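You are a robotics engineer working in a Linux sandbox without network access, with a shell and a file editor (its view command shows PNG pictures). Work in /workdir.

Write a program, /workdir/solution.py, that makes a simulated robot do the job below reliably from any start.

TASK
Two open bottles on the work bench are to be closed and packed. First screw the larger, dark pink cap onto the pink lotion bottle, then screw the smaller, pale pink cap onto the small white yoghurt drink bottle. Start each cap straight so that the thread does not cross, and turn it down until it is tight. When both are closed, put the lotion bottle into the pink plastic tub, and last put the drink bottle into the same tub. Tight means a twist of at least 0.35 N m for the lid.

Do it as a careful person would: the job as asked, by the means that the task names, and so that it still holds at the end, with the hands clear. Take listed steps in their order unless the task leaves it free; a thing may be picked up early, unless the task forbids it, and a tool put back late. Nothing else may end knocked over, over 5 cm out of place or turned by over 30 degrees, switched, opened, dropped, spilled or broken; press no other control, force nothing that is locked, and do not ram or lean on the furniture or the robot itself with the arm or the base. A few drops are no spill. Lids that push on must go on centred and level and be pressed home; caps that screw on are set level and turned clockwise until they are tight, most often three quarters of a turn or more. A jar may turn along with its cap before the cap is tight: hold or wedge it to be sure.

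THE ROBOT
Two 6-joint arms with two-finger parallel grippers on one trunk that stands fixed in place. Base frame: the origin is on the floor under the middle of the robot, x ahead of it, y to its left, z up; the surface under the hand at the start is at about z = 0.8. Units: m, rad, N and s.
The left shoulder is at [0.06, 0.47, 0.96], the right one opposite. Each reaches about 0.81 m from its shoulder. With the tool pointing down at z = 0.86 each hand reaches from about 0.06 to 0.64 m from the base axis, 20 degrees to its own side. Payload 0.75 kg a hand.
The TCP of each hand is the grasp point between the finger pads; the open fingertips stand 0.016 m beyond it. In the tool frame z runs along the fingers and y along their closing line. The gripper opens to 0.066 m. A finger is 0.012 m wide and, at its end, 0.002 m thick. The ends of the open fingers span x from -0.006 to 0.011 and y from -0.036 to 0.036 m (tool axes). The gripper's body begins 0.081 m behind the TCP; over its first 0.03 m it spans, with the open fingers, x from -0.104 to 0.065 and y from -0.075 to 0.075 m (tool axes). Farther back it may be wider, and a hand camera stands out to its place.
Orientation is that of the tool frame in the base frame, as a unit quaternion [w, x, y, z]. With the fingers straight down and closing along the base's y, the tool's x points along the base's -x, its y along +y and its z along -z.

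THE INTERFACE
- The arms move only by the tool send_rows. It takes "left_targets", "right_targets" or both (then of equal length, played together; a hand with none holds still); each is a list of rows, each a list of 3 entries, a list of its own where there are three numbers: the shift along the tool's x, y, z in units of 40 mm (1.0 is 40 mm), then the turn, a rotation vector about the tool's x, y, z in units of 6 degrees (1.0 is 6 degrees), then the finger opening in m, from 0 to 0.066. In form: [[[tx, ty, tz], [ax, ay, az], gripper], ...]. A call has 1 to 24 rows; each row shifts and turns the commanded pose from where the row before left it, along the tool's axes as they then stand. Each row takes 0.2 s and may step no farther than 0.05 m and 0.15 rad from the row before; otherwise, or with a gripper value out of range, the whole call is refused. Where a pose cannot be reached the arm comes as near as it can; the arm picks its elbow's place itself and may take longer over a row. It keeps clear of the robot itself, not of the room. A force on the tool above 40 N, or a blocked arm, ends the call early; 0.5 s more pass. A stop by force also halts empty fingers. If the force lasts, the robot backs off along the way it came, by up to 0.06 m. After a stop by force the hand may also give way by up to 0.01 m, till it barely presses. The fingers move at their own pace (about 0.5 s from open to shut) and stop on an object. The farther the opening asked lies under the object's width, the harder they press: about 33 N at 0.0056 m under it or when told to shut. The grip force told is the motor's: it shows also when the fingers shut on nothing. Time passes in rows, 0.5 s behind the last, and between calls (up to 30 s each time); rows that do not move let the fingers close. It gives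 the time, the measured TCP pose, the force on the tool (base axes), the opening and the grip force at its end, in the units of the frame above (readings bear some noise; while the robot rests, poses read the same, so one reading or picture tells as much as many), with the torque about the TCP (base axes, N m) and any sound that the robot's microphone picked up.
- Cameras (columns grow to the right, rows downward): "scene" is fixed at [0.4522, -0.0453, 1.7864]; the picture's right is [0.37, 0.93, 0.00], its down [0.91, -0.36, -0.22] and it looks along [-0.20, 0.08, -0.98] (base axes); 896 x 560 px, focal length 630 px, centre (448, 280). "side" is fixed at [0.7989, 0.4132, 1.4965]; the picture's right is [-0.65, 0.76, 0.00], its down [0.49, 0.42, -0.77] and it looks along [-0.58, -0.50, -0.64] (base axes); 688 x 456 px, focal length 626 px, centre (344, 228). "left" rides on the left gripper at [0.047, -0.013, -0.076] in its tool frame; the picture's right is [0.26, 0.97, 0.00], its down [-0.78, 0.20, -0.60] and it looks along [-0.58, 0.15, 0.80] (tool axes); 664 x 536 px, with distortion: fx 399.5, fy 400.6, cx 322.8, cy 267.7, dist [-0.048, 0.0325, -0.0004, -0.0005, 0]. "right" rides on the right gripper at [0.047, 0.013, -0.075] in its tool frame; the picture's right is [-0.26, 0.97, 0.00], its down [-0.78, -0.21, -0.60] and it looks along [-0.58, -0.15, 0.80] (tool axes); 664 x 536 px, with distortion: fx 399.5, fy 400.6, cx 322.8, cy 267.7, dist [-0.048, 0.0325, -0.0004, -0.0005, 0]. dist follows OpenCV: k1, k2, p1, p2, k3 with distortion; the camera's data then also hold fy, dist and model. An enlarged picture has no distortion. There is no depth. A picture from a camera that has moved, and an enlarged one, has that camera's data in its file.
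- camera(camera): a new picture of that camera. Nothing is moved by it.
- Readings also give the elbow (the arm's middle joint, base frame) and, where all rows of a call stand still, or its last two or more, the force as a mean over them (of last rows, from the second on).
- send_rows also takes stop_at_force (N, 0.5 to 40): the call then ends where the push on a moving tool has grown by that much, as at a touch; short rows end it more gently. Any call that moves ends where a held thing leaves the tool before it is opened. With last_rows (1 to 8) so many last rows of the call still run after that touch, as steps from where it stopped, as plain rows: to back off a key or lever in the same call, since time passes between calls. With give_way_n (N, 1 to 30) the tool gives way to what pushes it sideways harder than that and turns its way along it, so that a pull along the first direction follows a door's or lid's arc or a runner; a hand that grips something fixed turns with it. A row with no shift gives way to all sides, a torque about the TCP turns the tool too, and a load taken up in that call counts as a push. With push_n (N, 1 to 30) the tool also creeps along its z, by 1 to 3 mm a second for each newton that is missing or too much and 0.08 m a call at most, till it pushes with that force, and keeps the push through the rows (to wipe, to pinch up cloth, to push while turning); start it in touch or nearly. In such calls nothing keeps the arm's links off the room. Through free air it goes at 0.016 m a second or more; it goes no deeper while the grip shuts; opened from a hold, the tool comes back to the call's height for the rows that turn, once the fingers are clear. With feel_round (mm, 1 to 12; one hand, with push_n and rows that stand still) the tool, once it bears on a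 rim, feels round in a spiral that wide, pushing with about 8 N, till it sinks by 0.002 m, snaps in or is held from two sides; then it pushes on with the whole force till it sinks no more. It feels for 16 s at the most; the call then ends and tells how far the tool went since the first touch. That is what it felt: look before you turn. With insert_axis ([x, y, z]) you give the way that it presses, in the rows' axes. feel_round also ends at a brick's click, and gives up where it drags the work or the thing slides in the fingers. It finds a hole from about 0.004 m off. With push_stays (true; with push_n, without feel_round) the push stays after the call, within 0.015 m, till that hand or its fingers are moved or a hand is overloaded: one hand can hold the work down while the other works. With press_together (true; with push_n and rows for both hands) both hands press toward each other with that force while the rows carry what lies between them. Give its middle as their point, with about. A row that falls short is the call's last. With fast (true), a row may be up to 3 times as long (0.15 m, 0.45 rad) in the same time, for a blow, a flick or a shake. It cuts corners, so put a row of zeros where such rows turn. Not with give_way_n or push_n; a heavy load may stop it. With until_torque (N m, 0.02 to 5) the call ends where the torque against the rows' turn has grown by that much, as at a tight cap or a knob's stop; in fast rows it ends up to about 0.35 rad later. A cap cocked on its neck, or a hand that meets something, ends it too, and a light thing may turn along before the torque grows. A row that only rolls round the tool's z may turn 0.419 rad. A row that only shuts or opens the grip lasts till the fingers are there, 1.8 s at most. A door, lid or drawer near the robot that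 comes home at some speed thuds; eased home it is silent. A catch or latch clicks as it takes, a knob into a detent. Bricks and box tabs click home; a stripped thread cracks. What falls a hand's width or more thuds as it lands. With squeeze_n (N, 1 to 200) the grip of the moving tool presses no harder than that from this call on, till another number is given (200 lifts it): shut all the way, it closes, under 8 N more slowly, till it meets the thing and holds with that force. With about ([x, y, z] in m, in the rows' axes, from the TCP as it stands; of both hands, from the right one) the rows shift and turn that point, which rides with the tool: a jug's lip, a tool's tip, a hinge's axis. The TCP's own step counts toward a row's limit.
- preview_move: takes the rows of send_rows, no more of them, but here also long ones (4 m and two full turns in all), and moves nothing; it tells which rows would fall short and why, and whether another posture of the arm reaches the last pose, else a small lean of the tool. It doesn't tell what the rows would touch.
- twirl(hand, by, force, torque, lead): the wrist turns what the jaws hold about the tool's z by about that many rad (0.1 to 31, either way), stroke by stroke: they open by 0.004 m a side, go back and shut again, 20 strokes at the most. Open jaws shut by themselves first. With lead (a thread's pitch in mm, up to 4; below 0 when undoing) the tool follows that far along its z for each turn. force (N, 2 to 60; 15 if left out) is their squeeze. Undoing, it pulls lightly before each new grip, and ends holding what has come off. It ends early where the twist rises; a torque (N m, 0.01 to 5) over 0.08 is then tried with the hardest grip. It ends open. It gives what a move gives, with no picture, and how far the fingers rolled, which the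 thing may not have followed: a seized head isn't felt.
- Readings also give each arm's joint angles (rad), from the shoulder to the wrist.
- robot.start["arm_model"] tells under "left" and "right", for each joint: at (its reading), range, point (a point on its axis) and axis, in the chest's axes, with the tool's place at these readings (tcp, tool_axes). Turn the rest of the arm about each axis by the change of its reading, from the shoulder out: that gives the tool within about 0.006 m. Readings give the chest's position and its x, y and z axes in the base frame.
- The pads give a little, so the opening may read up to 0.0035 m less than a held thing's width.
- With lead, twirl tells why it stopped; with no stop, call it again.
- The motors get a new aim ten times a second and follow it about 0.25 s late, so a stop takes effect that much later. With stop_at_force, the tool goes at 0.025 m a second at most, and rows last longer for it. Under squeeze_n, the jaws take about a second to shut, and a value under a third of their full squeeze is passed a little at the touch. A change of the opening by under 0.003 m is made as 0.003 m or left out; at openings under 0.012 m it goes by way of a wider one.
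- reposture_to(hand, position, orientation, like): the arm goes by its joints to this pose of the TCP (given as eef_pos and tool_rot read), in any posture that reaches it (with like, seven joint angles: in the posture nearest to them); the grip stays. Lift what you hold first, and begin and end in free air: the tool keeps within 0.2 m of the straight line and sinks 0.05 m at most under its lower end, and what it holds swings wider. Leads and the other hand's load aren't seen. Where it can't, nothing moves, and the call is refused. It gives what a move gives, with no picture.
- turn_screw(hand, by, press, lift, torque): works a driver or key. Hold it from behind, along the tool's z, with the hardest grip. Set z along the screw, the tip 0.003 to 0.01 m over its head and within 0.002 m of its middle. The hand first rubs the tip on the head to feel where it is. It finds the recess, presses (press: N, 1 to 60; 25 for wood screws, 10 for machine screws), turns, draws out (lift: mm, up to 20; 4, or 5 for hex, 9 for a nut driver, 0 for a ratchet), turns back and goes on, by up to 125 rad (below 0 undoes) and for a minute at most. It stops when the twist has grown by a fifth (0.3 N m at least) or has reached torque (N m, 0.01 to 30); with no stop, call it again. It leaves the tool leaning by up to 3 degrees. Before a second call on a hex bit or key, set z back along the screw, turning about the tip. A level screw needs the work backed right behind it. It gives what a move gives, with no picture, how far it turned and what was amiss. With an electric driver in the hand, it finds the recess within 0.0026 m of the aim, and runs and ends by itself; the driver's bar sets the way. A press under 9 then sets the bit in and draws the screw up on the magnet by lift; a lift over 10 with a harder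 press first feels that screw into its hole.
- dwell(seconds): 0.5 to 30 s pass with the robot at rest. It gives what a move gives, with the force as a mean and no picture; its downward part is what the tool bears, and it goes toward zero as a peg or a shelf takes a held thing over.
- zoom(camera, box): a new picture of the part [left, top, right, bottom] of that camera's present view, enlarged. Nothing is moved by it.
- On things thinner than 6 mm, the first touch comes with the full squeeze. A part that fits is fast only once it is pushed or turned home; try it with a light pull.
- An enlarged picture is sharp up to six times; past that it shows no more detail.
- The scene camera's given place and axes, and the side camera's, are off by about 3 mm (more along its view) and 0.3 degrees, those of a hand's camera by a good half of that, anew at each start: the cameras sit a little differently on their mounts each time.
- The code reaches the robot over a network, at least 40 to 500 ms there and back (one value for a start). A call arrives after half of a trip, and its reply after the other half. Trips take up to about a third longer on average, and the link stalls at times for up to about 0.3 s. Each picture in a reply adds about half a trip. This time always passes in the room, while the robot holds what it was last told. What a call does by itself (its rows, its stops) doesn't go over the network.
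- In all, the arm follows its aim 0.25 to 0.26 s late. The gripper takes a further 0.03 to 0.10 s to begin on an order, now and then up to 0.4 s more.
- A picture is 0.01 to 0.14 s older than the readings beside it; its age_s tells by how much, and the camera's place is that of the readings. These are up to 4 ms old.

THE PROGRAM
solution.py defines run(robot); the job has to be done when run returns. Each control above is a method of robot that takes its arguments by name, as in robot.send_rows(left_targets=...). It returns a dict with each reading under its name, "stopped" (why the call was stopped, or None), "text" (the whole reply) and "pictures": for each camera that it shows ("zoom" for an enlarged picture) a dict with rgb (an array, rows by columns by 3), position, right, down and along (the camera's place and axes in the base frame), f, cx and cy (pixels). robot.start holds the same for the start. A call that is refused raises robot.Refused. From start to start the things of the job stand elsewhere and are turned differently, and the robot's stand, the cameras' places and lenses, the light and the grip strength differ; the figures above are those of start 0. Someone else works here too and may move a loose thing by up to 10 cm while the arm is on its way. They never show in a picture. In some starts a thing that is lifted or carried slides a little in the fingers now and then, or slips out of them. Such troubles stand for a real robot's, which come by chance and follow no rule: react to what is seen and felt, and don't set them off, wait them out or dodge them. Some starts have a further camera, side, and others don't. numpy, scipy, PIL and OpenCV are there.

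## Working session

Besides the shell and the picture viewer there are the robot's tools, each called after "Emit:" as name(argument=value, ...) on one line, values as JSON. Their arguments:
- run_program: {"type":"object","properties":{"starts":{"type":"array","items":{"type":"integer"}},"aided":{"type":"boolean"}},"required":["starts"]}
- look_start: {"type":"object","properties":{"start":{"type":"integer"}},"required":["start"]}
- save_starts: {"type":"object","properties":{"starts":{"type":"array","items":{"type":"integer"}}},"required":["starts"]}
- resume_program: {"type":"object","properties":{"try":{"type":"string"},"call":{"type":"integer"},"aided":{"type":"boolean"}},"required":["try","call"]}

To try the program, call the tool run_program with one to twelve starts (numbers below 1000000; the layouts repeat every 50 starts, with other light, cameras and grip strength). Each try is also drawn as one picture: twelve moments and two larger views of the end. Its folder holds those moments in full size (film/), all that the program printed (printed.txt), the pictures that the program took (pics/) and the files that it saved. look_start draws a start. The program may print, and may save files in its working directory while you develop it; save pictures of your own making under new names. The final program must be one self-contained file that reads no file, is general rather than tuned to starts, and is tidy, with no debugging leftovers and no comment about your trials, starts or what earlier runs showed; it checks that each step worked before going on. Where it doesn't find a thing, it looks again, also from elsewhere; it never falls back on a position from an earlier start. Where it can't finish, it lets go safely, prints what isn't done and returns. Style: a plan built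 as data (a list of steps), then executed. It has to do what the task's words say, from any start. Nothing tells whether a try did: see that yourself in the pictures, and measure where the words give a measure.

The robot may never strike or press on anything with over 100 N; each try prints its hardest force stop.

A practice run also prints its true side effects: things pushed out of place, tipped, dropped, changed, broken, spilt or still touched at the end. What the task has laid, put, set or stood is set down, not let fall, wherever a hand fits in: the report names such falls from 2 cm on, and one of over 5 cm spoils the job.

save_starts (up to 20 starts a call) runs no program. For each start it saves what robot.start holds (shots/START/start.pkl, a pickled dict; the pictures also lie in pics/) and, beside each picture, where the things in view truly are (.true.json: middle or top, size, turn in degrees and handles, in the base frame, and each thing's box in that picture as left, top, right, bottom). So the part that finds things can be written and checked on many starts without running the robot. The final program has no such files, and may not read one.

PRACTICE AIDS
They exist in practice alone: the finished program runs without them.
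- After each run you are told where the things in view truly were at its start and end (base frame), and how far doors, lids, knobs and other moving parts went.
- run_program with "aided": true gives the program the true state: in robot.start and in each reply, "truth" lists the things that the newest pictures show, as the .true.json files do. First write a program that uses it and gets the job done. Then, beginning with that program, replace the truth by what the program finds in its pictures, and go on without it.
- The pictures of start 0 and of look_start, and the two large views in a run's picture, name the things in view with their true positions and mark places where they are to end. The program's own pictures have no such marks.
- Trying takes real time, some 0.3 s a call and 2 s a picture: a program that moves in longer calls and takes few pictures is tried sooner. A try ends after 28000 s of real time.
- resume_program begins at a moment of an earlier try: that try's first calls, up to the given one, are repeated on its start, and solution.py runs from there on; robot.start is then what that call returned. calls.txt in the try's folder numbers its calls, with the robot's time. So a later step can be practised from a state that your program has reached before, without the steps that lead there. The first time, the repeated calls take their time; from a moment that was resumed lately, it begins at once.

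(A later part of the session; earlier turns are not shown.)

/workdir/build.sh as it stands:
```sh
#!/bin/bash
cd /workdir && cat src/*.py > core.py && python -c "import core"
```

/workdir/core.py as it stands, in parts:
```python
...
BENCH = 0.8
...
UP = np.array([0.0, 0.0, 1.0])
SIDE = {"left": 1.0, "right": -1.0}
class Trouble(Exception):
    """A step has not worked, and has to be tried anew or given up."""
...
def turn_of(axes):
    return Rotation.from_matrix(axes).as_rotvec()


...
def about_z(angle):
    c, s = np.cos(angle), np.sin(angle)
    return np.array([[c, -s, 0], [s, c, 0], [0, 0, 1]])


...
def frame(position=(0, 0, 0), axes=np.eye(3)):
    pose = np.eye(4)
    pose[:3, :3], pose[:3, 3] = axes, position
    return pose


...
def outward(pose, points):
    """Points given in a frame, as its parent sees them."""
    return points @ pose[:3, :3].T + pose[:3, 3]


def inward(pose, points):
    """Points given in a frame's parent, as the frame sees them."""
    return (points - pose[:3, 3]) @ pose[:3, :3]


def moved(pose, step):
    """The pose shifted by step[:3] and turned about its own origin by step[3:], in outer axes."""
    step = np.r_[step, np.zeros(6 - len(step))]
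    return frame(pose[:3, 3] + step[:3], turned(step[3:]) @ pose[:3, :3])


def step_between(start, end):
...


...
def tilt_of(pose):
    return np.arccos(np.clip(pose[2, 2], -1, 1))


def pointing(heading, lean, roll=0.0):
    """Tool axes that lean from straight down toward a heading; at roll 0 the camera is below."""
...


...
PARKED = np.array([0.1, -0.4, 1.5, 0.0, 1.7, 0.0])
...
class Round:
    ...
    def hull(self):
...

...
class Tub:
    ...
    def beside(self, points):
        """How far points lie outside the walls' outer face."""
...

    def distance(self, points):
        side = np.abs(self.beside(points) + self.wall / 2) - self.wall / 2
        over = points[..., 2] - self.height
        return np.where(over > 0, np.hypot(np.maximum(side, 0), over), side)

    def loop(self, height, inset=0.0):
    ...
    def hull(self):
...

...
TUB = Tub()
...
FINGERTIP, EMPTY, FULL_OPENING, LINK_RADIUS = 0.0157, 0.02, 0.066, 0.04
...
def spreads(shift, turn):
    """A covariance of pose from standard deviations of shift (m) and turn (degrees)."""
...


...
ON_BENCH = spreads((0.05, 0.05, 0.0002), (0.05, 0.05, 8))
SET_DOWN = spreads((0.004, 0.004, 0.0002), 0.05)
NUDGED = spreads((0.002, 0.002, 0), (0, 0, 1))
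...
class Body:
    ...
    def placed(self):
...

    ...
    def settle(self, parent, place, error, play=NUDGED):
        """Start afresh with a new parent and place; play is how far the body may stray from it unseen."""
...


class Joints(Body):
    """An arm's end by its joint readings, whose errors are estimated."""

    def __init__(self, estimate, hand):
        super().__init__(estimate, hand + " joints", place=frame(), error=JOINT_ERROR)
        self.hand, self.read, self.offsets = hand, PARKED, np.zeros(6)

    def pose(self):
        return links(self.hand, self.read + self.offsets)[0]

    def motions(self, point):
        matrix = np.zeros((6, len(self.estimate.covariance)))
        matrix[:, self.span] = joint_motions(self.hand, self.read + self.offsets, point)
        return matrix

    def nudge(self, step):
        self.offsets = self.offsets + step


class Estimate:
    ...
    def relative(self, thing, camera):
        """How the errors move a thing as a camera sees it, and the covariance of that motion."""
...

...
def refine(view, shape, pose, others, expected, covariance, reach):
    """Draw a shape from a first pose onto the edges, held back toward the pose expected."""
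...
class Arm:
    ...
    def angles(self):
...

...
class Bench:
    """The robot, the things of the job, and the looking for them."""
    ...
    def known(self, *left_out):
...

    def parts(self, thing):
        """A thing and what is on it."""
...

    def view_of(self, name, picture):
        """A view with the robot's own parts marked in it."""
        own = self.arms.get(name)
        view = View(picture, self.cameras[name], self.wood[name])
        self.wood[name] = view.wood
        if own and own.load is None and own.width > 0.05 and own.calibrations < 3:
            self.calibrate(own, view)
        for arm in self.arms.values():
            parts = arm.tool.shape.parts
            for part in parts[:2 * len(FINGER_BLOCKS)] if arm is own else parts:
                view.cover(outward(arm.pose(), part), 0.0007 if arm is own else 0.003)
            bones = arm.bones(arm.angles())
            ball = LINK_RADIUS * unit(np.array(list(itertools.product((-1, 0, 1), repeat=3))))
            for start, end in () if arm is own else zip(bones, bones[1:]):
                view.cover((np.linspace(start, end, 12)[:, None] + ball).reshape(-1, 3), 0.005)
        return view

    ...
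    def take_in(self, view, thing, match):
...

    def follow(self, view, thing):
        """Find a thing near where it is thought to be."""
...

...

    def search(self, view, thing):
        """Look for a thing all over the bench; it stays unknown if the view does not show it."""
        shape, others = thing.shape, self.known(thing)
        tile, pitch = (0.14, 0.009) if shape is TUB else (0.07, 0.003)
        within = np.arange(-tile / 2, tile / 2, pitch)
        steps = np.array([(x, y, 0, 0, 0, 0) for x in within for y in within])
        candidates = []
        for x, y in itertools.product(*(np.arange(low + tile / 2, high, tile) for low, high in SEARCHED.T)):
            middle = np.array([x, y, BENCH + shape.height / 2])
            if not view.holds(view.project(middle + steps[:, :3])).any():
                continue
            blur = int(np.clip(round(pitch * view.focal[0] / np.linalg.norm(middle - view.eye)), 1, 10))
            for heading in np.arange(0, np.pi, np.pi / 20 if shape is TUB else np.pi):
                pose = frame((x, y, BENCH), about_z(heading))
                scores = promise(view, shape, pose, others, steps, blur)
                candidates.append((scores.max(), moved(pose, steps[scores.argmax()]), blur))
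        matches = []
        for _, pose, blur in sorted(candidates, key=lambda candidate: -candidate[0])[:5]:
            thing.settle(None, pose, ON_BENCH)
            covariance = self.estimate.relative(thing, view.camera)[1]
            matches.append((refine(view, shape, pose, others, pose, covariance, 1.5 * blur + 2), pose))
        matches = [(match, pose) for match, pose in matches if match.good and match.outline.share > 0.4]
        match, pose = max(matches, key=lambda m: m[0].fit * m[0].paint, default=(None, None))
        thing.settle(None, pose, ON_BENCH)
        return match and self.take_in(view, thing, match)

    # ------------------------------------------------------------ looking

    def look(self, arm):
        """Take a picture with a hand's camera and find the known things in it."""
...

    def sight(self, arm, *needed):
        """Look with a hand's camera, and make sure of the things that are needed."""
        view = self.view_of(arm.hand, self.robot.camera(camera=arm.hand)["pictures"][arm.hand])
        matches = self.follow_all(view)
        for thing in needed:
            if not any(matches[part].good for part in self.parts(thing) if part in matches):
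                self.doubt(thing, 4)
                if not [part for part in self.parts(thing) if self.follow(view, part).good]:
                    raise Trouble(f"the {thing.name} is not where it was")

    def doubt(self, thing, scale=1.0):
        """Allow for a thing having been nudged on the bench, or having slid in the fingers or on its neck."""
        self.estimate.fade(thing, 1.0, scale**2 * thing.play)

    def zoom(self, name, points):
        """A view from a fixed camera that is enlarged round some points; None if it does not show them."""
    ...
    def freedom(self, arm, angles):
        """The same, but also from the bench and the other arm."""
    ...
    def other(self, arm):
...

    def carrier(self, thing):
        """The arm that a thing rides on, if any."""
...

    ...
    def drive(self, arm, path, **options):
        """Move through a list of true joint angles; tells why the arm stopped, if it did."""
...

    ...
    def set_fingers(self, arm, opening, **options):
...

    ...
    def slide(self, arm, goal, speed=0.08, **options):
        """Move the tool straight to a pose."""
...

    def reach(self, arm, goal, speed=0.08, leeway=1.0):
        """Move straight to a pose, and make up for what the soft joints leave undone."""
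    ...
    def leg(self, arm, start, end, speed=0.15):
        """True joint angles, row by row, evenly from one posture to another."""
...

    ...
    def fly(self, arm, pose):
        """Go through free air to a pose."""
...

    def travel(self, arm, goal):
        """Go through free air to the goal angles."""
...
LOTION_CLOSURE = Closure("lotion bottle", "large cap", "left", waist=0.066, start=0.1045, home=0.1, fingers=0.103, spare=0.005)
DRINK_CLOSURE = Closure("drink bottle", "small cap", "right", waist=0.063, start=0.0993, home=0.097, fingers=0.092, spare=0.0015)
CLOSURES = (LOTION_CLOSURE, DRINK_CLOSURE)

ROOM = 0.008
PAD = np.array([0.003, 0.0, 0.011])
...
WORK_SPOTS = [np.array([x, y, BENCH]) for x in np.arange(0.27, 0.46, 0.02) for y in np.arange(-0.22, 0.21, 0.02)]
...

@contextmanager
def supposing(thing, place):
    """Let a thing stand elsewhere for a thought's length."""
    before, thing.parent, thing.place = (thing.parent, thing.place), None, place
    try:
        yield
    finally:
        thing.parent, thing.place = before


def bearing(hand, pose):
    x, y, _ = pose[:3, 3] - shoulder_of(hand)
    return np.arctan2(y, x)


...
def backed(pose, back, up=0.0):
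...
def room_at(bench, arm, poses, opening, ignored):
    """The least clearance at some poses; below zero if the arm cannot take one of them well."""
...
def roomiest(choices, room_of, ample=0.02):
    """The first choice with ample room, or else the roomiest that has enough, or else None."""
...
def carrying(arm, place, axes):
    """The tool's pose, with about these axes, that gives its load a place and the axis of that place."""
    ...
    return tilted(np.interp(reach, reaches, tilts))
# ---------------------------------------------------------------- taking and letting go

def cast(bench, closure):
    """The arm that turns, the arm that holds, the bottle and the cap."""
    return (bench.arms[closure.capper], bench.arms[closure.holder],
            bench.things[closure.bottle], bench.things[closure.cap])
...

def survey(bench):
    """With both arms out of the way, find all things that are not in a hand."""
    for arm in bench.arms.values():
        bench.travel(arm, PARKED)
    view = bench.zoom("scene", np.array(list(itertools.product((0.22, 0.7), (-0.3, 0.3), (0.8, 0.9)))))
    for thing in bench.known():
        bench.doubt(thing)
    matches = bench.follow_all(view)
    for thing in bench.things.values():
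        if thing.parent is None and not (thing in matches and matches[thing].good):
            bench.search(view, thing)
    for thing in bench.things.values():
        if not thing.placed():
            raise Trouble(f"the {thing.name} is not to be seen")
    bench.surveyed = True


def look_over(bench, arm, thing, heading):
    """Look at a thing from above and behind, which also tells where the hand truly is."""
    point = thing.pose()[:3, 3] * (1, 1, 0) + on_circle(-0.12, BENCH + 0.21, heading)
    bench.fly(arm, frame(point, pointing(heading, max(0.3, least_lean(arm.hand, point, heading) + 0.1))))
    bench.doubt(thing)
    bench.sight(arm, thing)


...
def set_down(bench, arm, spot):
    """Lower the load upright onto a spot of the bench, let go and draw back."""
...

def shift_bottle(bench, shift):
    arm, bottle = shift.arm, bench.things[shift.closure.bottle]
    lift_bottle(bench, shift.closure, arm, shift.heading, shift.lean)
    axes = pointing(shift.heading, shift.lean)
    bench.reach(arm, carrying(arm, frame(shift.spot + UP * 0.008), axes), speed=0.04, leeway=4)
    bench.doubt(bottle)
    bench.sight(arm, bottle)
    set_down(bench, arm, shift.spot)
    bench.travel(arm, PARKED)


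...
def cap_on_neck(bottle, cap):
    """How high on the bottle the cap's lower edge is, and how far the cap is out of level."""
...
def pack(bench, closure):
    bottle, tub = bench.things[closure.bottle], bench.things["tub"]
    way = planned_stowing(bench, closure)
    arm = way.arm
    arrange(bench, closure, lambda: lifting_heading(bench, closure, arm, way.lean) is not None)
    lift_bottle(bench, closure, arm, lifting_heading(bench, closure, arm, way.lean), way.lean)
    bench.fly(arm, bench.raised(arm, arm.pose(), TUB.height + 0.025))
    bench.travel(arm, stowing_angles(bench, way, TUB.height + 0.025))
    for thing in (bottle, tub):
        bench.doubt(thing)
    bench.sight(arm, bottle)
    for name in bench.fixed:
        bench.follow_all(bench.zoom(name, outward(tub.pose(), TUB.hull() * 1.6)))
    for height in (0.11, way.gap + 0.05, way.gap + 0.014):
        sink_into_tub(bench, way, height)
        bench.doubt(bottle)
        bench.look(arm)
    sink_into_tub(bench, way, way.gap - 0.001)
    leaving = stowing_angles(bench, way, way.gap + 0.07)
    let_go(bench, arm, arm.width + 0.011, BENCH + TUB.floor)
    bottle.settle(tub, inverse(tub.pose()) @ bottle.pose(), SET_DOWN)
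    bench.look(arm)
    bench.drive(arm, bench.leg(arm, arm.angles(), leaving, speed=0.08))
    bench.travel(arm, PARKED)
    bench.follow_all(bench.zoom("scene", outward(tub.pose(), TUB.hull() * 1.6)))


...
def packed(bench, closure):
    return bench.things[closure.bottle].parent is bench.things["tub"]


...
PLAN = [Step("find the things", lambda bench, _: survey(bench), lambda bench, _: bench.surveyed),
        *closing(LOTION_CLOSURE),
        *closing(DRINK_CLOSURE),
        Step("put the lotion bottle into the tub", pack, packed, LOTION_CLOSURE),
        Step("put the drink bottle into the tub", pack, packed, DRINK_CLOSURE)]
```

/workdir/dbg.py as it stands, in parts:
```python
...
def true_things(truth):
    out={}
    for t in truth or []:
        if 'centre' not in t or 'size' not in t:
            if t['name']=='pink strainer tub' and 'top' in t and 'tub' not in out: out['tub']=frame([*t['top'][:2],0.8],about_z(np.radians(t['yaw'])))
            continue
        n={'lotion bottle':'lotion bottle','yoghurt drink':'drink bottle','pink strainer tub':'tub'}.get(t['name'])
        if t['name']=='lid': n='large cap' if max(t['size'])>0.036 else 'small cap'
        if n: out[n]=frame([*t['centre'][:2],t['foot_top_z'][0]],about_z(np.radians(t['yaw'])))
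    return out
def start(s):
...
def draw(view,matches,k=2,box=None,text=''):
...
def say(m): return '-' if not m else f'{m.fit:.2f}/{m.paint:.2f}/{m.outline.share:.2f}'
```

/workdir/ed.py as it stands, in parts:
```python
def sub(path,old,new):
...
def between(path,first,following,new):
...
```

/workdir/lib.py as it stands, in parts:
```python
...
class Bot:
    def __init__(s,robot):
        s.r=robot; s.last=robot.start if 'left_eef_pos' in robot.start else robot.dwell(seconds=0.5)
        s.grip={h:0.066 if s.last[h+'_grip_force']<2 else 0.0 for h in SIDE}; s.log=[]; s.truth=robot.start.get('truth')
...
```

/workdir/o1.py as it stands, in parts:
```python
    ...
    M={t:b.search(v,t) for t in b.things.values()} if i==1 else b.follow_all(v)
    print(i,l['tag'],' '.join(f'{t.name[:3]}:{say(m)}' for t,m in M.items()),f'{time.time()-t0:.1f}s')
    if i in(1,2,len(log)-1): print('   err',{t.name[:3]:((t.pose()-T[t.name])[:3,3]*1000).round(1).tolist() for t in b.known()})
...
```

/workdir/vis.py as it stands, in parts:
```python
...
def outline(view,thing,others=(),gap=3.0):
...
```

```bash
cd /workdir && python3 - <<'E'
from ed import *
sub(20,'''        side = np.abs(self.beside(points) + self.wall / 2) - self.wall / 2
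        over = points[..., 2] - self.height
        return np.where(over > 0, np.hypot(np.maximum(side, 0), over), side)
''','''        beside, over = self.beside(points), points[..., 2] - self.height
        side = np.maximum(beside, np.minimum(-beside - self.wall, points[..., 2] - self.floor))
        return np.where(over > 0, np.hypot(np.maximum(side, 0), over), side)
''')
sub(60,'''        """Look for a thing all over the bench; it stays unknown if the view does not show it."""
        shape, others = thing.shape, self.known(thing)
''','''        """Look for a thing all over the bench; nothing changes if the view does not show it."""
        shape, others = thing.shape, self.known(*self.parts(thing))
''')
between(60,'''        matches = []
        for _, pose, blur in sorted(candidates''',None,'''        matches = []
        for _, pose, blur in sorted(candidates, key=lambda candidate: -candidate[0])[:5]:
            with supposing(thing, pose):
                matches.append(refine(view, shape, pose, self.known(thing), pose, ROUGHLY, 1.5 * blur + 2))
        matches = [match for match in matches if match.good and match.outline.share > 0.3]
        if not matches:
            return None
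        best = max(matches, key=lambda match: match.fit * match.paint)
        thing.settle(None, frame((*best.pose[:2, 3], BENCH), about_z(turn_of(best.pose[:3, :3])[2])), ON_BENCH)
        covariance = self.estimate.relative(thing, view.camera)[1]
        return self.take_in(view, thing, refine(view, shape, best.pose, self.known(thing), thing.pose(), covariance, 3))

''')
sub(30,'''SET_DOWN =''','''ROUGHLY = spreads((0.05, 0.05, 0.004), (0.4, 0.4, 8))
SET_DOWN =''')
between(80,'''@contextmanager''','''def bearing''','')
sub(30,'''class Joints(Body):''','''@contextmanager
def supposing(thing, place):
    """Let a thing stand elsewhere for a thought's length."""
    before, thing.parent, thing.place = (thing.parent, thing.place), None, place
    try:
        yield
    finally:
        thing.parent, thing.place = before


class Joints(Body):''')

between(90,'def survey(bench):','def look_over','''def lookouts(bench):
    """Views of the whole bench: from the fixed cameras first, and then from the hands at several places."""
    for name in sorted(bench.fixed):
        yield bench.zoom(name, np.array(list(itertools.product((0.22, 0.7), (-0.3, 0.3), (0.8, 0.9)))))
    for name in sorted(bench.fixed):
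        yield bench.view_of(name, bench.robot.camera(camera=name)["pictures"][name])
    for (x, y, heading), arm in itertools.product(LOOKOUTS, bench.arms.values()):
        if arm.load is None:
            bench.set_fingers(arm, FULL_OPENING)
            bench.fly(arm, frame((x, y * SIDE[arm.hand], 1.1), pointing(-heading * SIDE[arm.hand], 0.1)))
            yield bench.view_of(arm.hand, bench.robot.camera(camera=arm.hand)["pictures"][arm.hand])
            bench.travel(arm, PARKED)


def survey(bench):
    """With both arms out of the way, find all things that are not in a hand."""
    for arm in bench.arms.values():
        bench.travel(arm, PARKED)
    missing = [thing for thing in bench.things.values()
               if bench.carrier(thing) is None and thing not in bench.tight and not bench.in_tub(thing)]
    for view in lookouts(bench):
        for thing in bench.known():
            bench.doubt(thing)
        matches = bench.follow_all(view)
        missing = [thing for thing in missing if not bench.seen(thing, matches) and not bench.found(view, thing)]
        if not missing:
            break
    else:
        raise Trouble("not to be seen: " + ", ".join(thing.name for thing in missing))
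    for arm in bench.arms.values():
        bench.travel(arm, PARKED)
    bench.surveyed = True
    for arm in bench.arms.values():
        if arm.load and arm.load.name in BOTTLES:
            put_aside(bench, arm)


''')
sub(90,'''def shift_bottle(''','''def put_aside(bench, arm):
    """Set what a hand carries down on a free spot of the bench."""
    place, lean = arm.load.pose()[:3, 3], np.arccos(np.clip(-arm.load.place[2, 2], -1, 1))

    def over(spot, up):
        return carrying(arm, frame(spot + UP * up), pointing(bearing(arm.hand, frame(spot)), lean))

    spot = roomiest(sorted(WORK_SPOTS, key=lambda spot: np.linalg.norm(spot - place)), lambda spot: room_at(
        bench, arm, [over(spot, up) for up in (0, 0.04)], arm.width + 0.018, []), ample=0.03)
    if spot is None:
        raise Trouble(f"there is no room to put down the {arm.load.name}")
    bench.fly(arm, over(spot, 0.04))
    bench.look(arm)
    bench.reach(arm, over(spot, 0.01), speed=0.04, leeway=4)
    set_down(bench, arm, spot)
    bench.travel(arm, PARKED)


def withdraw(bench):
    """Take the hands out of the work, the upper one first. Only what is freely carried stays in them."""
    for arm in sorted(bench.arms.values(), key=lambda arm: -arm.pose()[2, 3]):
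        load = arm.load
        if load and load.parent is arm.tool and load.pose()[2, 3] < BENCH + 0.02 and not bench.over_tub(load):
            if load.pose()[2, 3] > BENCH + 0.003:
                bench.slide(arm, moved(arm.pose(), UP * (BENCH - load.pose()[2, 3])), speed=0.02)
            load = None
        if load is None or load.parent is not arm.tool:
            let_go(bench, arm, max(arm.opening, arm.width + 0.018) if arm.load or arm.opening == 0 else arm.opening)
        if bench.freedom(arm, arm.angles()) < 0.015 and not (arm.load and arm.load.name in BOTTLES):
            bench.slide(arm, backed(arm.pose(), 0.045, 0.003), speed=0.05)
        bench.travel(arm, PARKED)


def shift_bottle(''')
sub(90,'''# ---------------------------------------------------------------- taking and letting go
''','''# ---------------------------------------------------------------- taking and letting go

LOOKOUTS = ((0.25, 0.1, 0.3), (0.33, 0.3, 1.2), (0.25, 0.25, -0.3))

''')
sub(80,'''CLOSURES = (LOTION_CLOSURE, DRINK_CLOSURE)
''','''CLOSURES = (LOTION_CLOSURE, DRINK_CLOSURE)
BOTTLES = {closure.bottle: closure for closure in CLOSURES}
''')
sub(60,'''    def view_of(''','''    def in_tub(self, thing):
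        return thing.parent is self.things["tub"]

    def over_tub(self, thing):
        tub = self.things["tub"]
        return tub.placed() and TUB.beside(inward(tub.pose(), thing.pose()[:3, 3])) < 0

    def seen(self, thing, matches):
        """Whether a thing, or what is on it, is among the good matches."""
        return any(matches[part].good for part in self.parts(thing) if part in matches)

    def view_of(''')
sub(60,'''    def search(self''','''    def found(self, view, thing):
        """Find a thing that is not where it was thought to be, and then what is on it."""
        match = self.search(view, thing)
        if match and match.good:
            for part in self.parts(thing)[1:]:
                self.follow(view, part)
        return bool(match and match.good)

    def search(self''')
sub(70,'''            if not any(matches[part].good for part in self.parts(thing) if part in matches):''','''            if not self.seen(thing, matches):''')
between(90,'''    for name in bench.fixed:
        bench.follow_all(bench.zoom(name, outward(tub''','''    for height in (0.11''','''    bench.watch(tub)
''')
sub(90,'''    bench.look(arm)
    bench.drive(arm, bench.leg(arm, arm.angles(), leaving, speed=0.08))
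    bench.travel(arm, PARKED)
    bench.follow_all(bench.zoom("scene", outward(tub.pose(), TUB.hull() * 1.6)))
''','''    bench.drive(arm, bench.leg(arm, arm.angles(), leaving, speed=0.08))
    bench.travel(arm, PARKED)
    bench.watch(tub)
''')
sub(70,'''    def doubt(self''','''    def watch(self, thing):
        """Look at a thing with the fixed cameras, and make sure of it if any of them can show it."""
        around = outward(thing.pose(), 1.6 * thing.shape.hull())
        views = filter(None, (self.zoom(name, around) for name in sorted(self.fixed)))
        matches = [self.follow_all(view).get(thing) for view in views]
        if any(match and match.in_view for match in matches) and not any(match and match.good for match in matches):
            raise Trouble(f"the {thing.name} is not where it was")

    def doubt(self''')
sub(90,'''    return bench.things[closure.bottle].parent is bench.things["tub"]
''','''    return bench.in_tub(bench.things[closure.bottle])
''')
s=open('src/90_steps.py').read()
s+='''
ATTEMPTS = 5


def still_to_do(bench):
    return [step for step in PLAN if not step.done(bench, step.closure)]


def attempt(bench, text, action, *arguments):
    """Do something, and tell whether it has worked."""
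    try:
        action(bench, *arguments)
    except (Trouble, bench.robot.Refused) as trouble:
        print(f"Could not {text}: {trouble}.")
        return False
    return True


def give_up(bench):
    for arm in bench.arms.values():
        if arm.load:
            attempt(bench, f"put down the {arm.load.name}", put_aside, arm)
    print("Not done: " + "; ".join(step.text for step in still_to_do(bench)) + ".")


def carry_out(bench):
    failures = dict.fromkeys(PLAN, 0)
    while steps := still_to_do(bench):
        step = steps[0]
        if failures[step] == ATTEMPTS:
            return give_up(bench)
        if not attempt(bench, step.text, step.action, step.closure):
            failures[step] += 1
            bench.surveyed = False
            any(attempt(bench, "take the hands away", withdraw) for _ in range(3))
    print("Both bottles are closed and in the tub.")


def run(robot):
    carry_out(Bench(robot))
'''
open('src/90_steps.py','w').write(s)
E
cat > dev.py <<'E'
"dev harness: counts calls, keeps overlays and checkpoints"
import core, pickle, os, sys, cv2, time, traceback
from dbg import *
def names_of(T):
    out={}
    for t in T or []:
        if 'centre' in t and 'size' in t:
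            n=t['name']; k='lot' if n.startswith('lotion') else 'dri' if n.startswith('yog') else 'tub' if 'strainer tub' in n else ('lar' if max(t['size'])>0.036 else 'sma') if n=='lid' else None
            if k: out[k]=t
    return out
def one(k,t): return f"{k} {t['centre'][0]*1e3:.0f},{t['centre'][1]*1e3:.0f},{t['foot_top_z'][0]*1e3:.0f} y{t['yaw']:.0f} t{t['tilt']}"
class Rec:
    def __init__(s,robot,n=0):
        s._r=robot; s.start=robot.start; s.Refused=robot.Refused; s.n=n; s.truth=robot.start.get('truth'); s.last=robot.start; s.T=names_of(s.truth); s.b=None; s.held=set()
    def __getattr__(s,name):
        f=getattr(s._r,name)
        def call(**k):
            r=f(**k); s.n+=1
            if r.get('truth'):
                s.truth=r['truth']; held={t.name[:3] for t in s.b.things.values() if s.b.carrier(t)} if s.b else set()
                for key,t in names_of(s.truth).items():
                    o=s.T.get(key)
                    if o and key not in held|s.held and (np.linalg.norm(np.subtract(o['centre'],t['centre']))>0.004 or abs(o['tilt']-t['tilt'])>4): print(f'  [{s.n}] MOVED',one(key,o),'->',one(key,t))
                    s.T[key]=t
                s.held=held
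            if 'left_eef_pos' in r: s.last=r
            if r.get('stopped'): print(f'  [{s.n}] STOP',r['stopped'][:110])
            extra=[l for l in r.get('text','').split('\n') if l and not l.startswith(('left_','right_','time_s','chest','left joints','right joints','stops so far','stopped in'))]
            if extra and name not in('camera','zoom'): print(f'  [{s.n}] TEXT',' | '.join(extra)[:300])
            return r
        return call
def watch(rec):
    os.makedirs('ov',exist_ok=True)
    fa=core.Bench.follow_all; vo=core.Bench.view_of; se=core.Bench.search
    def view_of(b,name,pic):
        v=vo(b,name,pic); v.tag=f'{rec.n:03d}_{name}'; v.M={}; return v
    def note(v,M):
        v.M.update({k:m for k,m in M.items() if m}); cv2.imwrite(f'ov/{v.tag}.jpg',draw(v,v.M.values(),1,text=v.tag))
    def follow_all(b,v,*a,**k):
        M=fa(b,v,*a,**k); note(v,M); print(f'  {v.tag}',' '.join(f'{t.name[:3]}:{say(m)}' for t,m in M.items()),rel(b)); return M
    def search(b,v,t,*a,**k):
        m=se(b,v,t,*a,**k); note(v,{t:m}); print(f'  {v.tag} search {t.name} {say(m)}',(t.pose()[:3,3]*1000).round() if m else '',one('true',rec.T[t.name[:3]]) if t.name[:3] in rec.T else ''); return m
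    core.Bench.view_of=view_of; core.Bench.follow_all=follow_all; core.Bench.search=search
def save(b,name,extra=None):
    r=b.robot; b.robot=None; pickle.dump((b,r.n,extra),open(f'ck_{r.n}.pkl','wb')); b.robot=r
def load(robot,run,n):
    b,n,extra=pickle.load(open(glob.glob(f'/workdir/runs/{run}*/ck_{n}.pkl')[0],'rb')); b.robot=Rec(robot,n); b.robot.b=b; watch(b.robot); return b
def fresh(robot):
    rec=Rec(robot); watch(rec); rec.b=core.Bench(rec); return rec.b
def err(a,b): s=step_between(b,a); return np.r_[s[:3]*1000,np.degrees(s[3:])]
def tr(b,*names): return ' | '.join(one(k,t) for k,t in b.robot.T.items() if not names or k in names)
def rel(b):
    "estimated and true place of a cap over its bottle"
    out=''
    for c in core.CLOSURES:
        bot,cap=b.things[c.bottle],b.things[c.cap]
        if not bot.placed() or not cap.placed() or b.carrier(bot) is None or cap in b.tight: continue
        e=(cap.pose()[:3,3]-outward(bot.pose(),UP*bot.shape.height))*1e3
        if np.abs(e).max()>70: continue
        tb,tc=b.robot.T.get(c.bottle[:3]),b.robot.T.get(c.cap[:3])
        out+=f' est {e.round(1)} t{np.degrees(core.cap_on_neck(bot,cap)[1]):.1f} bt{np.degrees(tilt_of(bot.pose())):.1f}'
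        if tb and tc: out+=f" true {(np.array([*tc['centre'][:2],tc['foot_top_z'][0]])-[*tb['centre'][:2],tb['foot_top_z'][0]+bot.shape.height])*1e3} ct{tc['tilt']} bt{tb['tilt']} bz{tb['foot_top_z'][0]*1e3:.0f}"
    return out
_attempt=core.attempt
def attempt(b,text,action,*a):
    print(f'=== {text} call {b.robot.n} t {b.robot.last["time_s"]}'); save(b,text); return _attempt(b,text,action,*a)
core.attempt=attempt
def play(b):
    try: core.carry_out(b)
    except Exception: print('CRASH'); traceback.print_exc(file=sys.stdout)
    print('END',b.robot.n,b.robot.last['time_s'],tr(b))
_wind=core.wind
def wind(b,arm):
    ro=core.Bench.roll; T=[]
    def roll(b,*a,**k): r=ro(b,*a,**k); T.append(f'{arm.moment[2]*100:.0f}/{b.other(arm).moment[2]*100:.0f}'); return r
    core.Bench.roll=roll
    try: return _wind(b,arm)
    finally: core.Bench.roll=ro; print('  WIND',' '.join(T))
core.wind=wind
_shift=core.shift_bottle
def shift_bottle(b,s):
    print(f'  SHIFT {s.closure.bottle} {s.arm.hand} lean {np.degrees(s.lean):.0f} from {(b.things[s.closure.bottle].pose()[:2,3]*1e3).round()} to {(s.spot[:2]*1e3).round()} call {b.robot.n}'); _shift(b,s); print('   shifted',tr(b,s.closure.bottle[:3]))
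core.shift_bottle=shift_bottle
_ps=core.planned_stowing
def planned(b,c): w=_ps(b,c); print(f'  STOW {w.arm.hand} {w.spot*1e3} head {np.degrees(w.heading):.0f} lean {np.degrees(w.lean):.0f} gap {w.gap*1e3:.0f} reach {w.reach}'); return w
core.planned_stowing=planned
_lg=core.let_go
def let_go(b,arm,*a,**k):
    if arm.load and arm.load.parent is arm.tool: print(f'  LETGO est {(arm.load.pose()[:3,3]*1e3).round()} t{np.degrees(tilt_of(arm.load.pose())):.0f} true',tr(b,arm.load.name[:3]))
    _lg(b,arm,*a,**k)
core.let_go=let_go
def start_log(): sys.stdout=open('log.txt','w',buffering=1)
E
cat > full.py <<'E'
import sys; sys.path.insert(0,'/workdir')
from dev import *
def run(robot):
    start_log(); play(fresh(robot))
E
cp full.py solution.py; ./build.sh; grep -n "def say" -A3 dbg.py; python3 -c "import dev"
```

```text
38:def say(m): return '-' if not m else f'{m.fit:.2f}/{m.paint:.2f}/{m.outline.share:.2f}'
```

Emit:
run_program(starts=[1,2,3,4], aided=true)

```text
start 1: the program ran to its end; ended at 57 s after 46 calls; force stops 0; side effects: none; picture: runs/038_start1/film.png
truly, at the start (base frame, m): lotion bottle middle [0.425, -0.037, 0.858], turned -82.0 degrees; yoghurt drink middle [0.428, -0.135, 0.851], turned 75.0 degrees; pink strainer tub top [0.538, -0.164, 0.804], turned -92.0 degrees; lid middle [0.3, -0.2, 0.805], turned -90.0 degrees; lid middle [0.3, 0.18, 0.81], turned -90.0 degrees; pink strainer tub middle [0.538, -0.164, 0.876], turned -92.0 degrees
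truly, at the end (base frame, m): lotion bottle middle [0.425, -0.037, 0.858], turned -82.0 degrees; yoghurt drink middle [0.428, -0.135, 0.851], turned 75.0 degrees; pink strainer tub top [0.538, -0.164, 0.804], turned -92.0 degrees; takeaway cup middle [0.53, -0.49, 0.848], turned -90.0 degrees; stiff noodle dough bar middle [0.5, 0.31, 0.821], turned -86.0 degrees; noodle press crank middle [0.67, 0.463, 0.915], turned to 0.0 degrees (shut 0.0, open 360.0)
truly, parts that move: noodle press crank turns from 0 (shut) to 360 (open) degrees: 0 at the start, 0 to 0 on the way, 0 at the end

start 2: the program ran to its end; ended at 539 s after 452 calls; force stops 1, the hardest at 46 N; side effects: drink is still touched; drink/cap is still touched; picture: runs/038_start2/film.png
truly, at the start (base frame, m): lotion bottle middle [0.458, 0.104, 0.858], turned -70.0 degrees; yoghurt drink middle [0.392, -0.037, 0.851], turned -158.0 degrees; pink strainer tub top [0.63, -0.002, 0.804], turned -91.0 degrees; lid middle [0.35, 0.23, 0.81], turned -90.0 degrees; lid middle [0.35, -0.15, 0.805], turned -90.0 degrees; stiff noodle dough bar middle [0.55, 0.36, 0.821], turned -86.0 degrees
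truly, at the end (base frame, m): lotion bottle middle [0.429, 0.123, 0.858], turned -64.0 degrees; yoghurt drink middle [0.365, -0.054, 0.852], turned 171.0 degrees; pink strainer tub top [0.63, -0.002, 0.804], turned -91.0 degrees; lid middle [0.365, -0.052, 0.905], turned -10.0 degrees; lid middle [0.429, 0.123, 0.91], turned 123.0 degrees; pink strainer tub middle [0.63, -0.002, 0.876], turned -91.0 degrees; cup sealer power switch middle [0.676, -0.155, 0.817], turned to -10.0 degrees (shut -10.0, open 10.0); sauce dish middle [0.37, -0.6, 0.812], turned -90.0 degrees; takeaway cup middle [0.58, -0.44, 0.848], turned -90.0 degrees
truly, parts that move: cake press lever turns from 0 (shut) to 44 (open) degrees: -0 at the start, -0 to -0 on the way, -0 at the end; tea spoon drawer slides from 0 (shut) to 328 (open) mm: 0 at the start, 0 to 0 on the way, 0 at the end; pastry tool drawer slides from 0 (shut) to 328 (open) mm: 0 at the start, 0 to 0 on the way, 0 at the end; cup sealer power switch turns from -10 (shut) to 10 (open) degrees: -10 at the start, -10 to -10 on the way, -10 at the end; sesame mill drawer slides from 0 (shut) to 74 (open) mm: 0 at the start, 0 to 0 on the way, 0 at the end; noodle press crank turns from 0 (shut) to 360 (open) degrees: 0 at the start, 0 to 0 on the way, 0 at the end; cup sealer lever turns from 0 (shut) to 44 (open) degrees: -0 at the start, -0 to -0 on the way, -0 at the end

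start 3: the program ran to its end; ended at 437 s after 342 calls; force stops 0; side effects: none; picture: runs/038_start3/film.png
truly, at the start (base frame, m): lotion bottle middle [0.375, 0.085, 0.858], turned 104.0 degrees; yoghurt drink middle [0.301, -0.02, 0.851], turned 37.0 degrees; pink strainer tub top [0.532, -0.072, 0.804], turned -72.0 degrees; lid middle [0.3, 0.13, 0.81], turned -90.0 degrees; lid middle [0.3, -0.25, 0.805], turned -90.0 degrees; pink strainer tub middle [0.532, -0.072, 0.876], turned -72.0 degrees; stiff noodle dough bar middle [0.5, 0.26, 0.821], turned -86.0 degrees
truly, at the end (base frame, m): lotion bottle middle [0.524, -0.048, 0.862], turned 62.0 degrees; yoghurt drink middle [0.55, -0.107, 0.855], turned -16.0 degrees; pink strainer tub top [0.532, -0.072, 0.804], turned -72.0 degrees; takeaway cup middle [0.53, -0.54, 0.848], turned -90.0 degrees
truly, parts that move: cake press lever turns from 0 (shut) to 44 (open) degrees: -0 at the start, -0 to -0 on the way, -0 at the end; noodle press crank turns from 0 (shut) to 360 (open) degrees: 0 at the start, 0 to 0 on the way, 0 at the end; cup sealer power switch turns from -10 (shut) to 10 (open) degrees: -10 at the start, -10 to -10 on the way, -10 at the end; noodle press roller turns from 0 (shut) to 360 (open) degrees: -0 at the start, -0 to -0 on the way, -0 at the end; cup sealer lever turns from 0 (shut) to 44 (open) degrees: -0 at the start, -0 to -0 on the way, -0 at the end; sesame mill crank turns from 0 (shut) to 360 (open) degrees: -0 at the start, -0 to -0 on the way, -0 at the end; sesame mill drawer slides from 0 (shut) to 74 (open) mm: 0 at the start, 0 to 0 on the way, 0 at the end

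start 4: the program ran to its end; ended at 658 s after 432 calls; force stops 0; side effects: none; picture: runs/038_start4/film.png
truly, at the start (base frame, m): lotion bottle middle [0.334, 0.104, 0.858], turned -180.0 degrees; yoghurt drink middle [0.378, -0.065, 0.851], turned -144.0 degrees; pink strainer tub top [0.598, -0.072, 0.804], turned 85.0 degrees; lid middle [0.35, 0.18, 0.81], turned -90.0 degrees; lid middle [0.35, -0.2, 0.805], turned -90.0 degrees; pink strainer tub middle [0.598, -0.072, 0.876], turned 85.0 degrees
truly, at the end (base frame, m): lotion bottle middle [0.612, -0.046, 0.862], turned 130.0 degrees; yoghurt drink middle [0.595, -0.1, 0.855], turned 177.0 degrees; pink strainer tub top [0.596, -0.071, 0.804], turned 85.0 degrees; lid middle [0.595, -0.1, 0.907], turned -145.0 degrees; lid middle [0.612, -0.046, 0.914], turned -43.0 degrees; pink strainer tub middle [0.596, -0.071, 0.876], turned 85.0 degrees; cup sealer lever middle [0.775, -0.25, 1.033], turned to -0.0 degrees (shut 0.0, open 44.0); cake press lever middle [0.776, 0.12, 0.977], turned to -0.0 degrees (shut 0.0, open 44.0); sesame mill crank middle [0.87, -0.106, 0.978], turned to -0.0 degrees (shut 0.0, open 360.0); sesame mill drawer middle [0.844, -0.05, 0.835], slid to 0.0 (shut 0.0, open 0.074); sesame mill middle [0.87, -0.05, 0.865], turned -90.0 degrees; cup sealer middle [0.827, -0.25, 0.887], turned -90.0 degrees; mung bean cake press middle [0.805, 0.12, 0.85], turned -90.0 degrees; takeaway cup middle [0.67, -0.44, 0.848], turned -90.0 degrees; takeaway cup middle [0.58, -0.49, 0.848], turned -90.0 degrees; chilled bean paste portion middle [0.68, 0.28, 0.828], turned -90.0 degrees
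truly, parts that move: pastry tool drawer slides from 0 (shut) to 328 (open) mm: 0 at the start, 0 to 0 on the way, 0 at the end; cake press lever turns from 0 (shut) to 44 (open) degrees: -0 at the start, -0 to -0 on the way, -0 at the end; noodle press crank turns from 0 (shut) to 360 (open) degrees: 0 at the start, 0 to 0 on the way, 0 at the end; tea spoon drawer slides from 0 (shut) to 328 (open) mm: 0 at the start, 0 to 0 on the way, 0 at the end; cup sealer power switch turns from -10 (shut) to 10 (open) degrees: -10 at the start, -10 to -10 on the way, -10 at the end; cup sealer lever turns from 0 (shut) to 44 (open) degrees: -0 at the start, -0 to -0 on the way, -0 at the end; sesame mill crank turns from 0 (shut) to 360 (open) degrees: -0 at the start, -0 to -0 on the way, -0 at the end; sesame mill drawer slides from 0 (shut) to 74 (open) mm: 0 at the start, 0 to 0 on the way, 0 at the end
```

```bash
cd /workdir; cat > ev.sh <<'E'
#!/bin/bash
# events of a run
for d in /workdir/runs/$1*; do echo "## $(basename $d)"; grep -E "${2:-Could not|MOVED|STOP|TEXT|CRASH|Error|Not done|^END|SHIFT|STOW|LETGO}" $d/log.txt | cut -c1-${3:-170}; done
E
chmod +x ev.sh; ./ev.sh 038
```

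```text
## 038_start1
  [1] TEXT left hand out of reach, approached as far as the arm can: row 4 (row 4: joint 5 at its end (1 is at the shoulder); short by 0.02 m and 0.0 rad)
  [2] TEXT left hand out of reach, approached as far as the arm can: row 2 (row 2: joint 5 at its end (1 is at the shoulder); short by 0.024 m and 0.0 rad)
  [3] TEXT left hand out of reach, approached as far as the arm can: row 2 (row 2: joint 5 at its end (1 is at the shoulder); short by 0.023 m and 0.0 rad)
  [4] TEXT left hand out of reach, approached as far as the arm can: row 2 (row 2: joint 5 at its end (1 is at the shoulder); short by 0.021 m and 0.0 rad)
  [5] TEXT left hand out of reach, approached as far as the arm can: row 2 (row 2: joint 5 at its end (1 is at the shoulder); short by 0.024 m and 0.0 rad)
  [6] TEXT left hand out of reach, approached as far as the arm can: row 2 (row 2: joint 5 at its end (1 is at the shoulder); short by 0.023 m and 0.0 rad)
Could not find the things: the left arm does not get where it should.
  [9] TEXT left hand out of reach, approached as far as the arm can: row 1 (row 1: joint 5 at its end (1 is at the shoulder); short by 0.012 m and 0.0 rad)
  [10] TEXT left hand out of reach, approached as far as the arm can: row 2 (row 2: joint 5 at its end (1 is at the shoulder); short by 0.021 m and 0.0 rad)
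  [11] TEXT left hand out of reach, approached as far as the arm can: row 2 (row 2: joint 5 at its end (1 is at the shoulder); short by 0.021 m and 0.0 rad)
  [12] TEXT left hand out of reach, approached as far as the arm can: row 2 (row 2: joint 5 at its end (1 is at the shoulder); short by 0.024 m and 0.0 rad)
  [13] TEXT left hand out of reach, approached as far as the arm can: row 2 (row 2: joint 5 at its end (1 is at the shoulder); short by 0.021 m and 0.0 rad)
  [14] TEXT left hand out of reach, approached as far as the arm can: row 2 (row 2: joint 5 at its end (1 is at the shoulder); short by 0.022 m and 0.0 rad)
Could not take the hands away: the left arm does not get where it should.
  [17] TEXT left hand out of reach, approached as far as the arm can: row 2 (row 2: joint 5 at its end (1 is at the shoulder); short by 0.02 m and 0.0 rad)
  [18] TEXT left hand out of reach, approached as far as the arm can: row 2 (row 2: joint 5 at its end (1 is at the shoulder); short by 0.018 m and 0.0 rad)
  [19] TEXT left hand out of reach, approached as far as the arm can: row 2 (row 2: joint 5 at its end (1 is at the shoulder); short by 0.019 m and 0.0 rad)
  [20] TEXT left hand out of reach, approached as far as the arm can: row 2 (row 2: joint 5 at its end (1 is at the shoulder); short by 0.019 m and 0.0 rad)
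  [21] TEXT left hand out of reach, approached as far as the arm can: row 2 (row 2: joint 5 at its end (1 is at the shoulder); short by 0.022 m and 0.0 rad)
  [22] TEXT left hand out of reach, approached as far as the arm can: row 2 (row 2: joint 5 at its end (1 is at the shoulder); short by 0.023 m and 0.017 rad)
Could not take the hands away: the left arm does not get where it should.
  [25] TEXT left hand out of reach, approached as far as the arm can: row 1 (row 1: joint 5 at its end (1 is at the shoulder); short by 0.006 m and 0.0 rad)
  [26] TEXT left hand out of reach, approached as far as the arm can: row 2 (row 2: joint 5 at its end (1 is at the shoulder); short by 0.021 m and 0.0 rad)
  [27] TEXT left hand out of reach, approached as far as the arm can: row 2 (row 2: joint 5 at its end (1 is at the shoulder); short by 0.02 m and 0.0 rad)
  [28] TEXT left hand out of reach, approached as far as the arm can: row 2 (row 2: joint 5 at its end (1 is at the shoulder); short by 0.02 m and 0.0 rad)
  [29] TEXT left hand out of reach, approached as far as the arm can: row 1 (row 1: joint 5 at its end (1 is at the shoulder); short by 0.007 m and 0.0 rad)
  [30] TEXT left hand out of reach, approached as far as the arm can: row 1 (row 1: joint 5 at its end (1 is at the shoulder); short by 0.007 m and 0.0 rad)
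Could not take the hands away: the left arm does not get where it should.
  [31] TEXT left hand out of reach, approached as far as the arm can: row 2 (row 2: joint 5 at its end (1 is at the shoulder); short by 0.018 m and 0.0 rad)
  [32] TEXT left hand out of reach, approached as far as the arm can: row 1 (row 1: joint 5 at its end (1 is at the shoulder); short by 0.007 m and 0.0 rad)
  [33] TEXT left hand out of reach, approached as far as the arm can: row 2 (row 2: joint 5 at its end (1 is at the shoulder); short by 0.017 m and 0.0 rad)
  [34] TEXT left hand out of reach, approached as far as the arm can: row 1 (row 1: joint 5 at its end (1 is at the shoulder); short by 0.01 m and 0.0 rad)
  [35] TEXT left hand out of reach, approached as far as the arm can: row 1 (row 1: joint 5 at its end (1 is at the shoulder); short by 0.009 m and 0.0 rad)
  [36] TEXT left hand out of reach, approached as far as the arm can: row 1 (row 1: joint 5 at its end (1 is at the shoulder); short by 0.008 m and 0.0 rad)
Could not find the things: the left arm does not get where it should.
CRASH
ValueError: zero-size array to reduction operation maximum which has no identity
END 46 56.2 lot 425,-37,800 y-82 t0 | dri 428,-135,800 y75 t0 | sma 300,-200,800 y-90 t0 | lar 300,180,800 y-90 t0 | tub 538,-164,800 y-92 t0
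## 038_start2
  SHIFT lotion bottle left lean 15 from [464. 104.] to [430. 120.] call 5
  LETGO est [430. 118. 801.] t1 true lot 429,122,800 y-64 t1
  LETGO est [430. 119. 800.] t1 true lot 429,123,800 y-64 t0
  SHIFT drink bottle right lean 15 from [393. -39.] to [370. -60.] call 129
  LETGO est [372. -59. 799.] t1 true dri 372,-58,800 y-158 t0
Could not screw the small cap tight: row 1 steps farther than a row can; nothing moved.
  [233] TEXT right hand out of reach, approached as far as the arm can: row 7 (row 7: joint 6 at its end (1 is at the shoulder); short by 0.002 m and 0.227 rad)
Could not take the hands away: the right arm does not reach that far.
  LETGO est [372. -57. 800.] t0 true dri 371,-56,800 y-165 t0
Could not hold the drink bottle: the drink bottle is not where it was.
Could not screw the small cap tight: the small cap is not where it was.
  LETGO est [372. -58. 800.] t0 true dri 371,-56,800 y-165 t0
Could not screw the small cap tight: the small cap is not where it was.
  LETGO est [371. -60. 800.] t0 true dri 370,-58,800 y-165 t0
Could not screw the small cap tight: the small cap is not where it was.
  LETGO est [371. -60. 800.] t0 true dri 371,-58,800 y-165 t0
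Could not screw the small cap tight: the small cap is not where it was.
  LETGO est [372. -60. 800.] t0 true dri 371,-58,800 y-165 t0
  [445] STOP stopped in row 4 (left hand): the held thing left the tool; the commanded pose is now the measured one
  [451] STOP stopped in row 5 (left hand): the force on the tool passed its limit at 46 N (the readings are from after the 
Could not put down the drink bottle: the left arm was stopped on its way.
Not done: screw the small cap tight; let go of the drink bottle; put the lotion bottle into the tub; put the drink bottle into the tub.
END 451 538.6 lot 429,123,800 y-64 t0 | dri 365,-54,799 y171 t2 | lar 429,123,900 y123 t0 | sma 365,-52,899 y-10 t2 | tub 630,-2,800 y-91 t0
## 038_start3
  SHIFT lotion bottle left lean 15 from [375.  82.] to [370. 160.] call 7
  LETGO est [372. 160. 801.] t0 true lot 368,159,801 y104 t1
  LETGO est [370. 159. 800.] t0 true lot 368,161,800 y104 t0
  LETGO est [303. -17. 799.] t2 true dri 302,-19,800 y31 t1
  STOW right [28.  0.  4.] head 20 lean 28 gap 0 reach 0.565
  SHIFT lotion bottle left lean 15 from [370. 160.] to [350.  80.] call 245
  LETGO est [351.  77. 801.] t1 true lot 350,79,800 y105 t0
  LETGO est [524. -44. 804.] t0 true lot 523,-44,804 y63 t0
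  STOW right [-35.   0.   4.] head 15 lean 20 gap 0 reach 0.565
  LETGO est [ 547. -102.  808.] t1 true dri 548,-103,807 y-16 t1
END 342 436.9 lot 524,-48,804 y62 t0 | dri 550,-107,804 y-16 t0 | lar 524,-48,904 y-180 t0 | sma 550,-107,901 y105 t0 | tub 532,-72,800 y-72 t0
## 038_start4
  LETGO est [334. 103. 801.] t0 true lot 335,105,800 y-180 t0
  LETGO est [384. -68. 797.] t2 true dri 380,-64,800 y-142 t0
  STOW right [21. -8.  4.] head 15 lean 35 gap 0 reach 0.597
  LETGO est [612. -50. 804.] t1 true lot 612,-50,804 y131 t1
  [288] MOVED lar 614,-47,904 y-42 t0 -> lar 891,-164,1403 y-85 t0
  [289] MOVED lar 891,-164,1403 y-85 t0 -> lar 614,-47,904 y-42 t0
  STOW right [-28.   0.   4.] head 12 lean 23 gap 0 reach 0.597
  [322] MOVED lar 614,-47,904 y-42 t0 -> lar 891,-164,1403 y-85 t0
  [323] MOVED lar 891,-164,1403 y-85 t0 -> lar 614,-47,904 y-42 t0
  LETGO est [ 595. -101.  803.] t0 true dri 597,-100,804 y178 t1
Could not put the drink bottle into the tub: no free way for the right arm.
Could not take the hands away: no free way for the right arm.
Could not take the hands away: no free way for the right arm.
Could not take the hands away: no free way for the right arm.
Could not find the things: no free way for the right arm.
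Could not take the hands away: no free way for the right arm.
Could not take the hands away: no free way for the right arm.
Could not take the hands away: no free way for the right arm.
Could not find the things: no free way for the right arm.
Could not take the hands away: no free way for the right arm.
Could not take the hands away: no free way for the right arm.
Could not take the hands away: no free way for the right arm.
Could not find the things: no free way for the right arm.
Could not take the hands away: no free way for the right arm.
Could not take the hands away: no free way for the right arm.
Could not take the hands away: no free way for the right arm.
Could not find the things: no free way for the right arm.
Could not take the hands away: no free way for the right arm.
Could not take the hands away: no free way for the right arm.
Could not take the hands away: no free way for the right arm.
Could not find the things: no free way for the right arm.
Could not take the hands away: no free way for the right arm.
Could not take the hands away: no free way for the right arm.
Could not take the hands away: no free way for the right arm.
Not done: find the things.
END 432 658.3 lot 612,-46,804 y130 t0 | dri 595,-100,804 y177 t0 | lar 612,-46,904 y-43 t0 | sma 595,-100,902 y-145 t0 | tub 596,-71,800 y85 t0
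```

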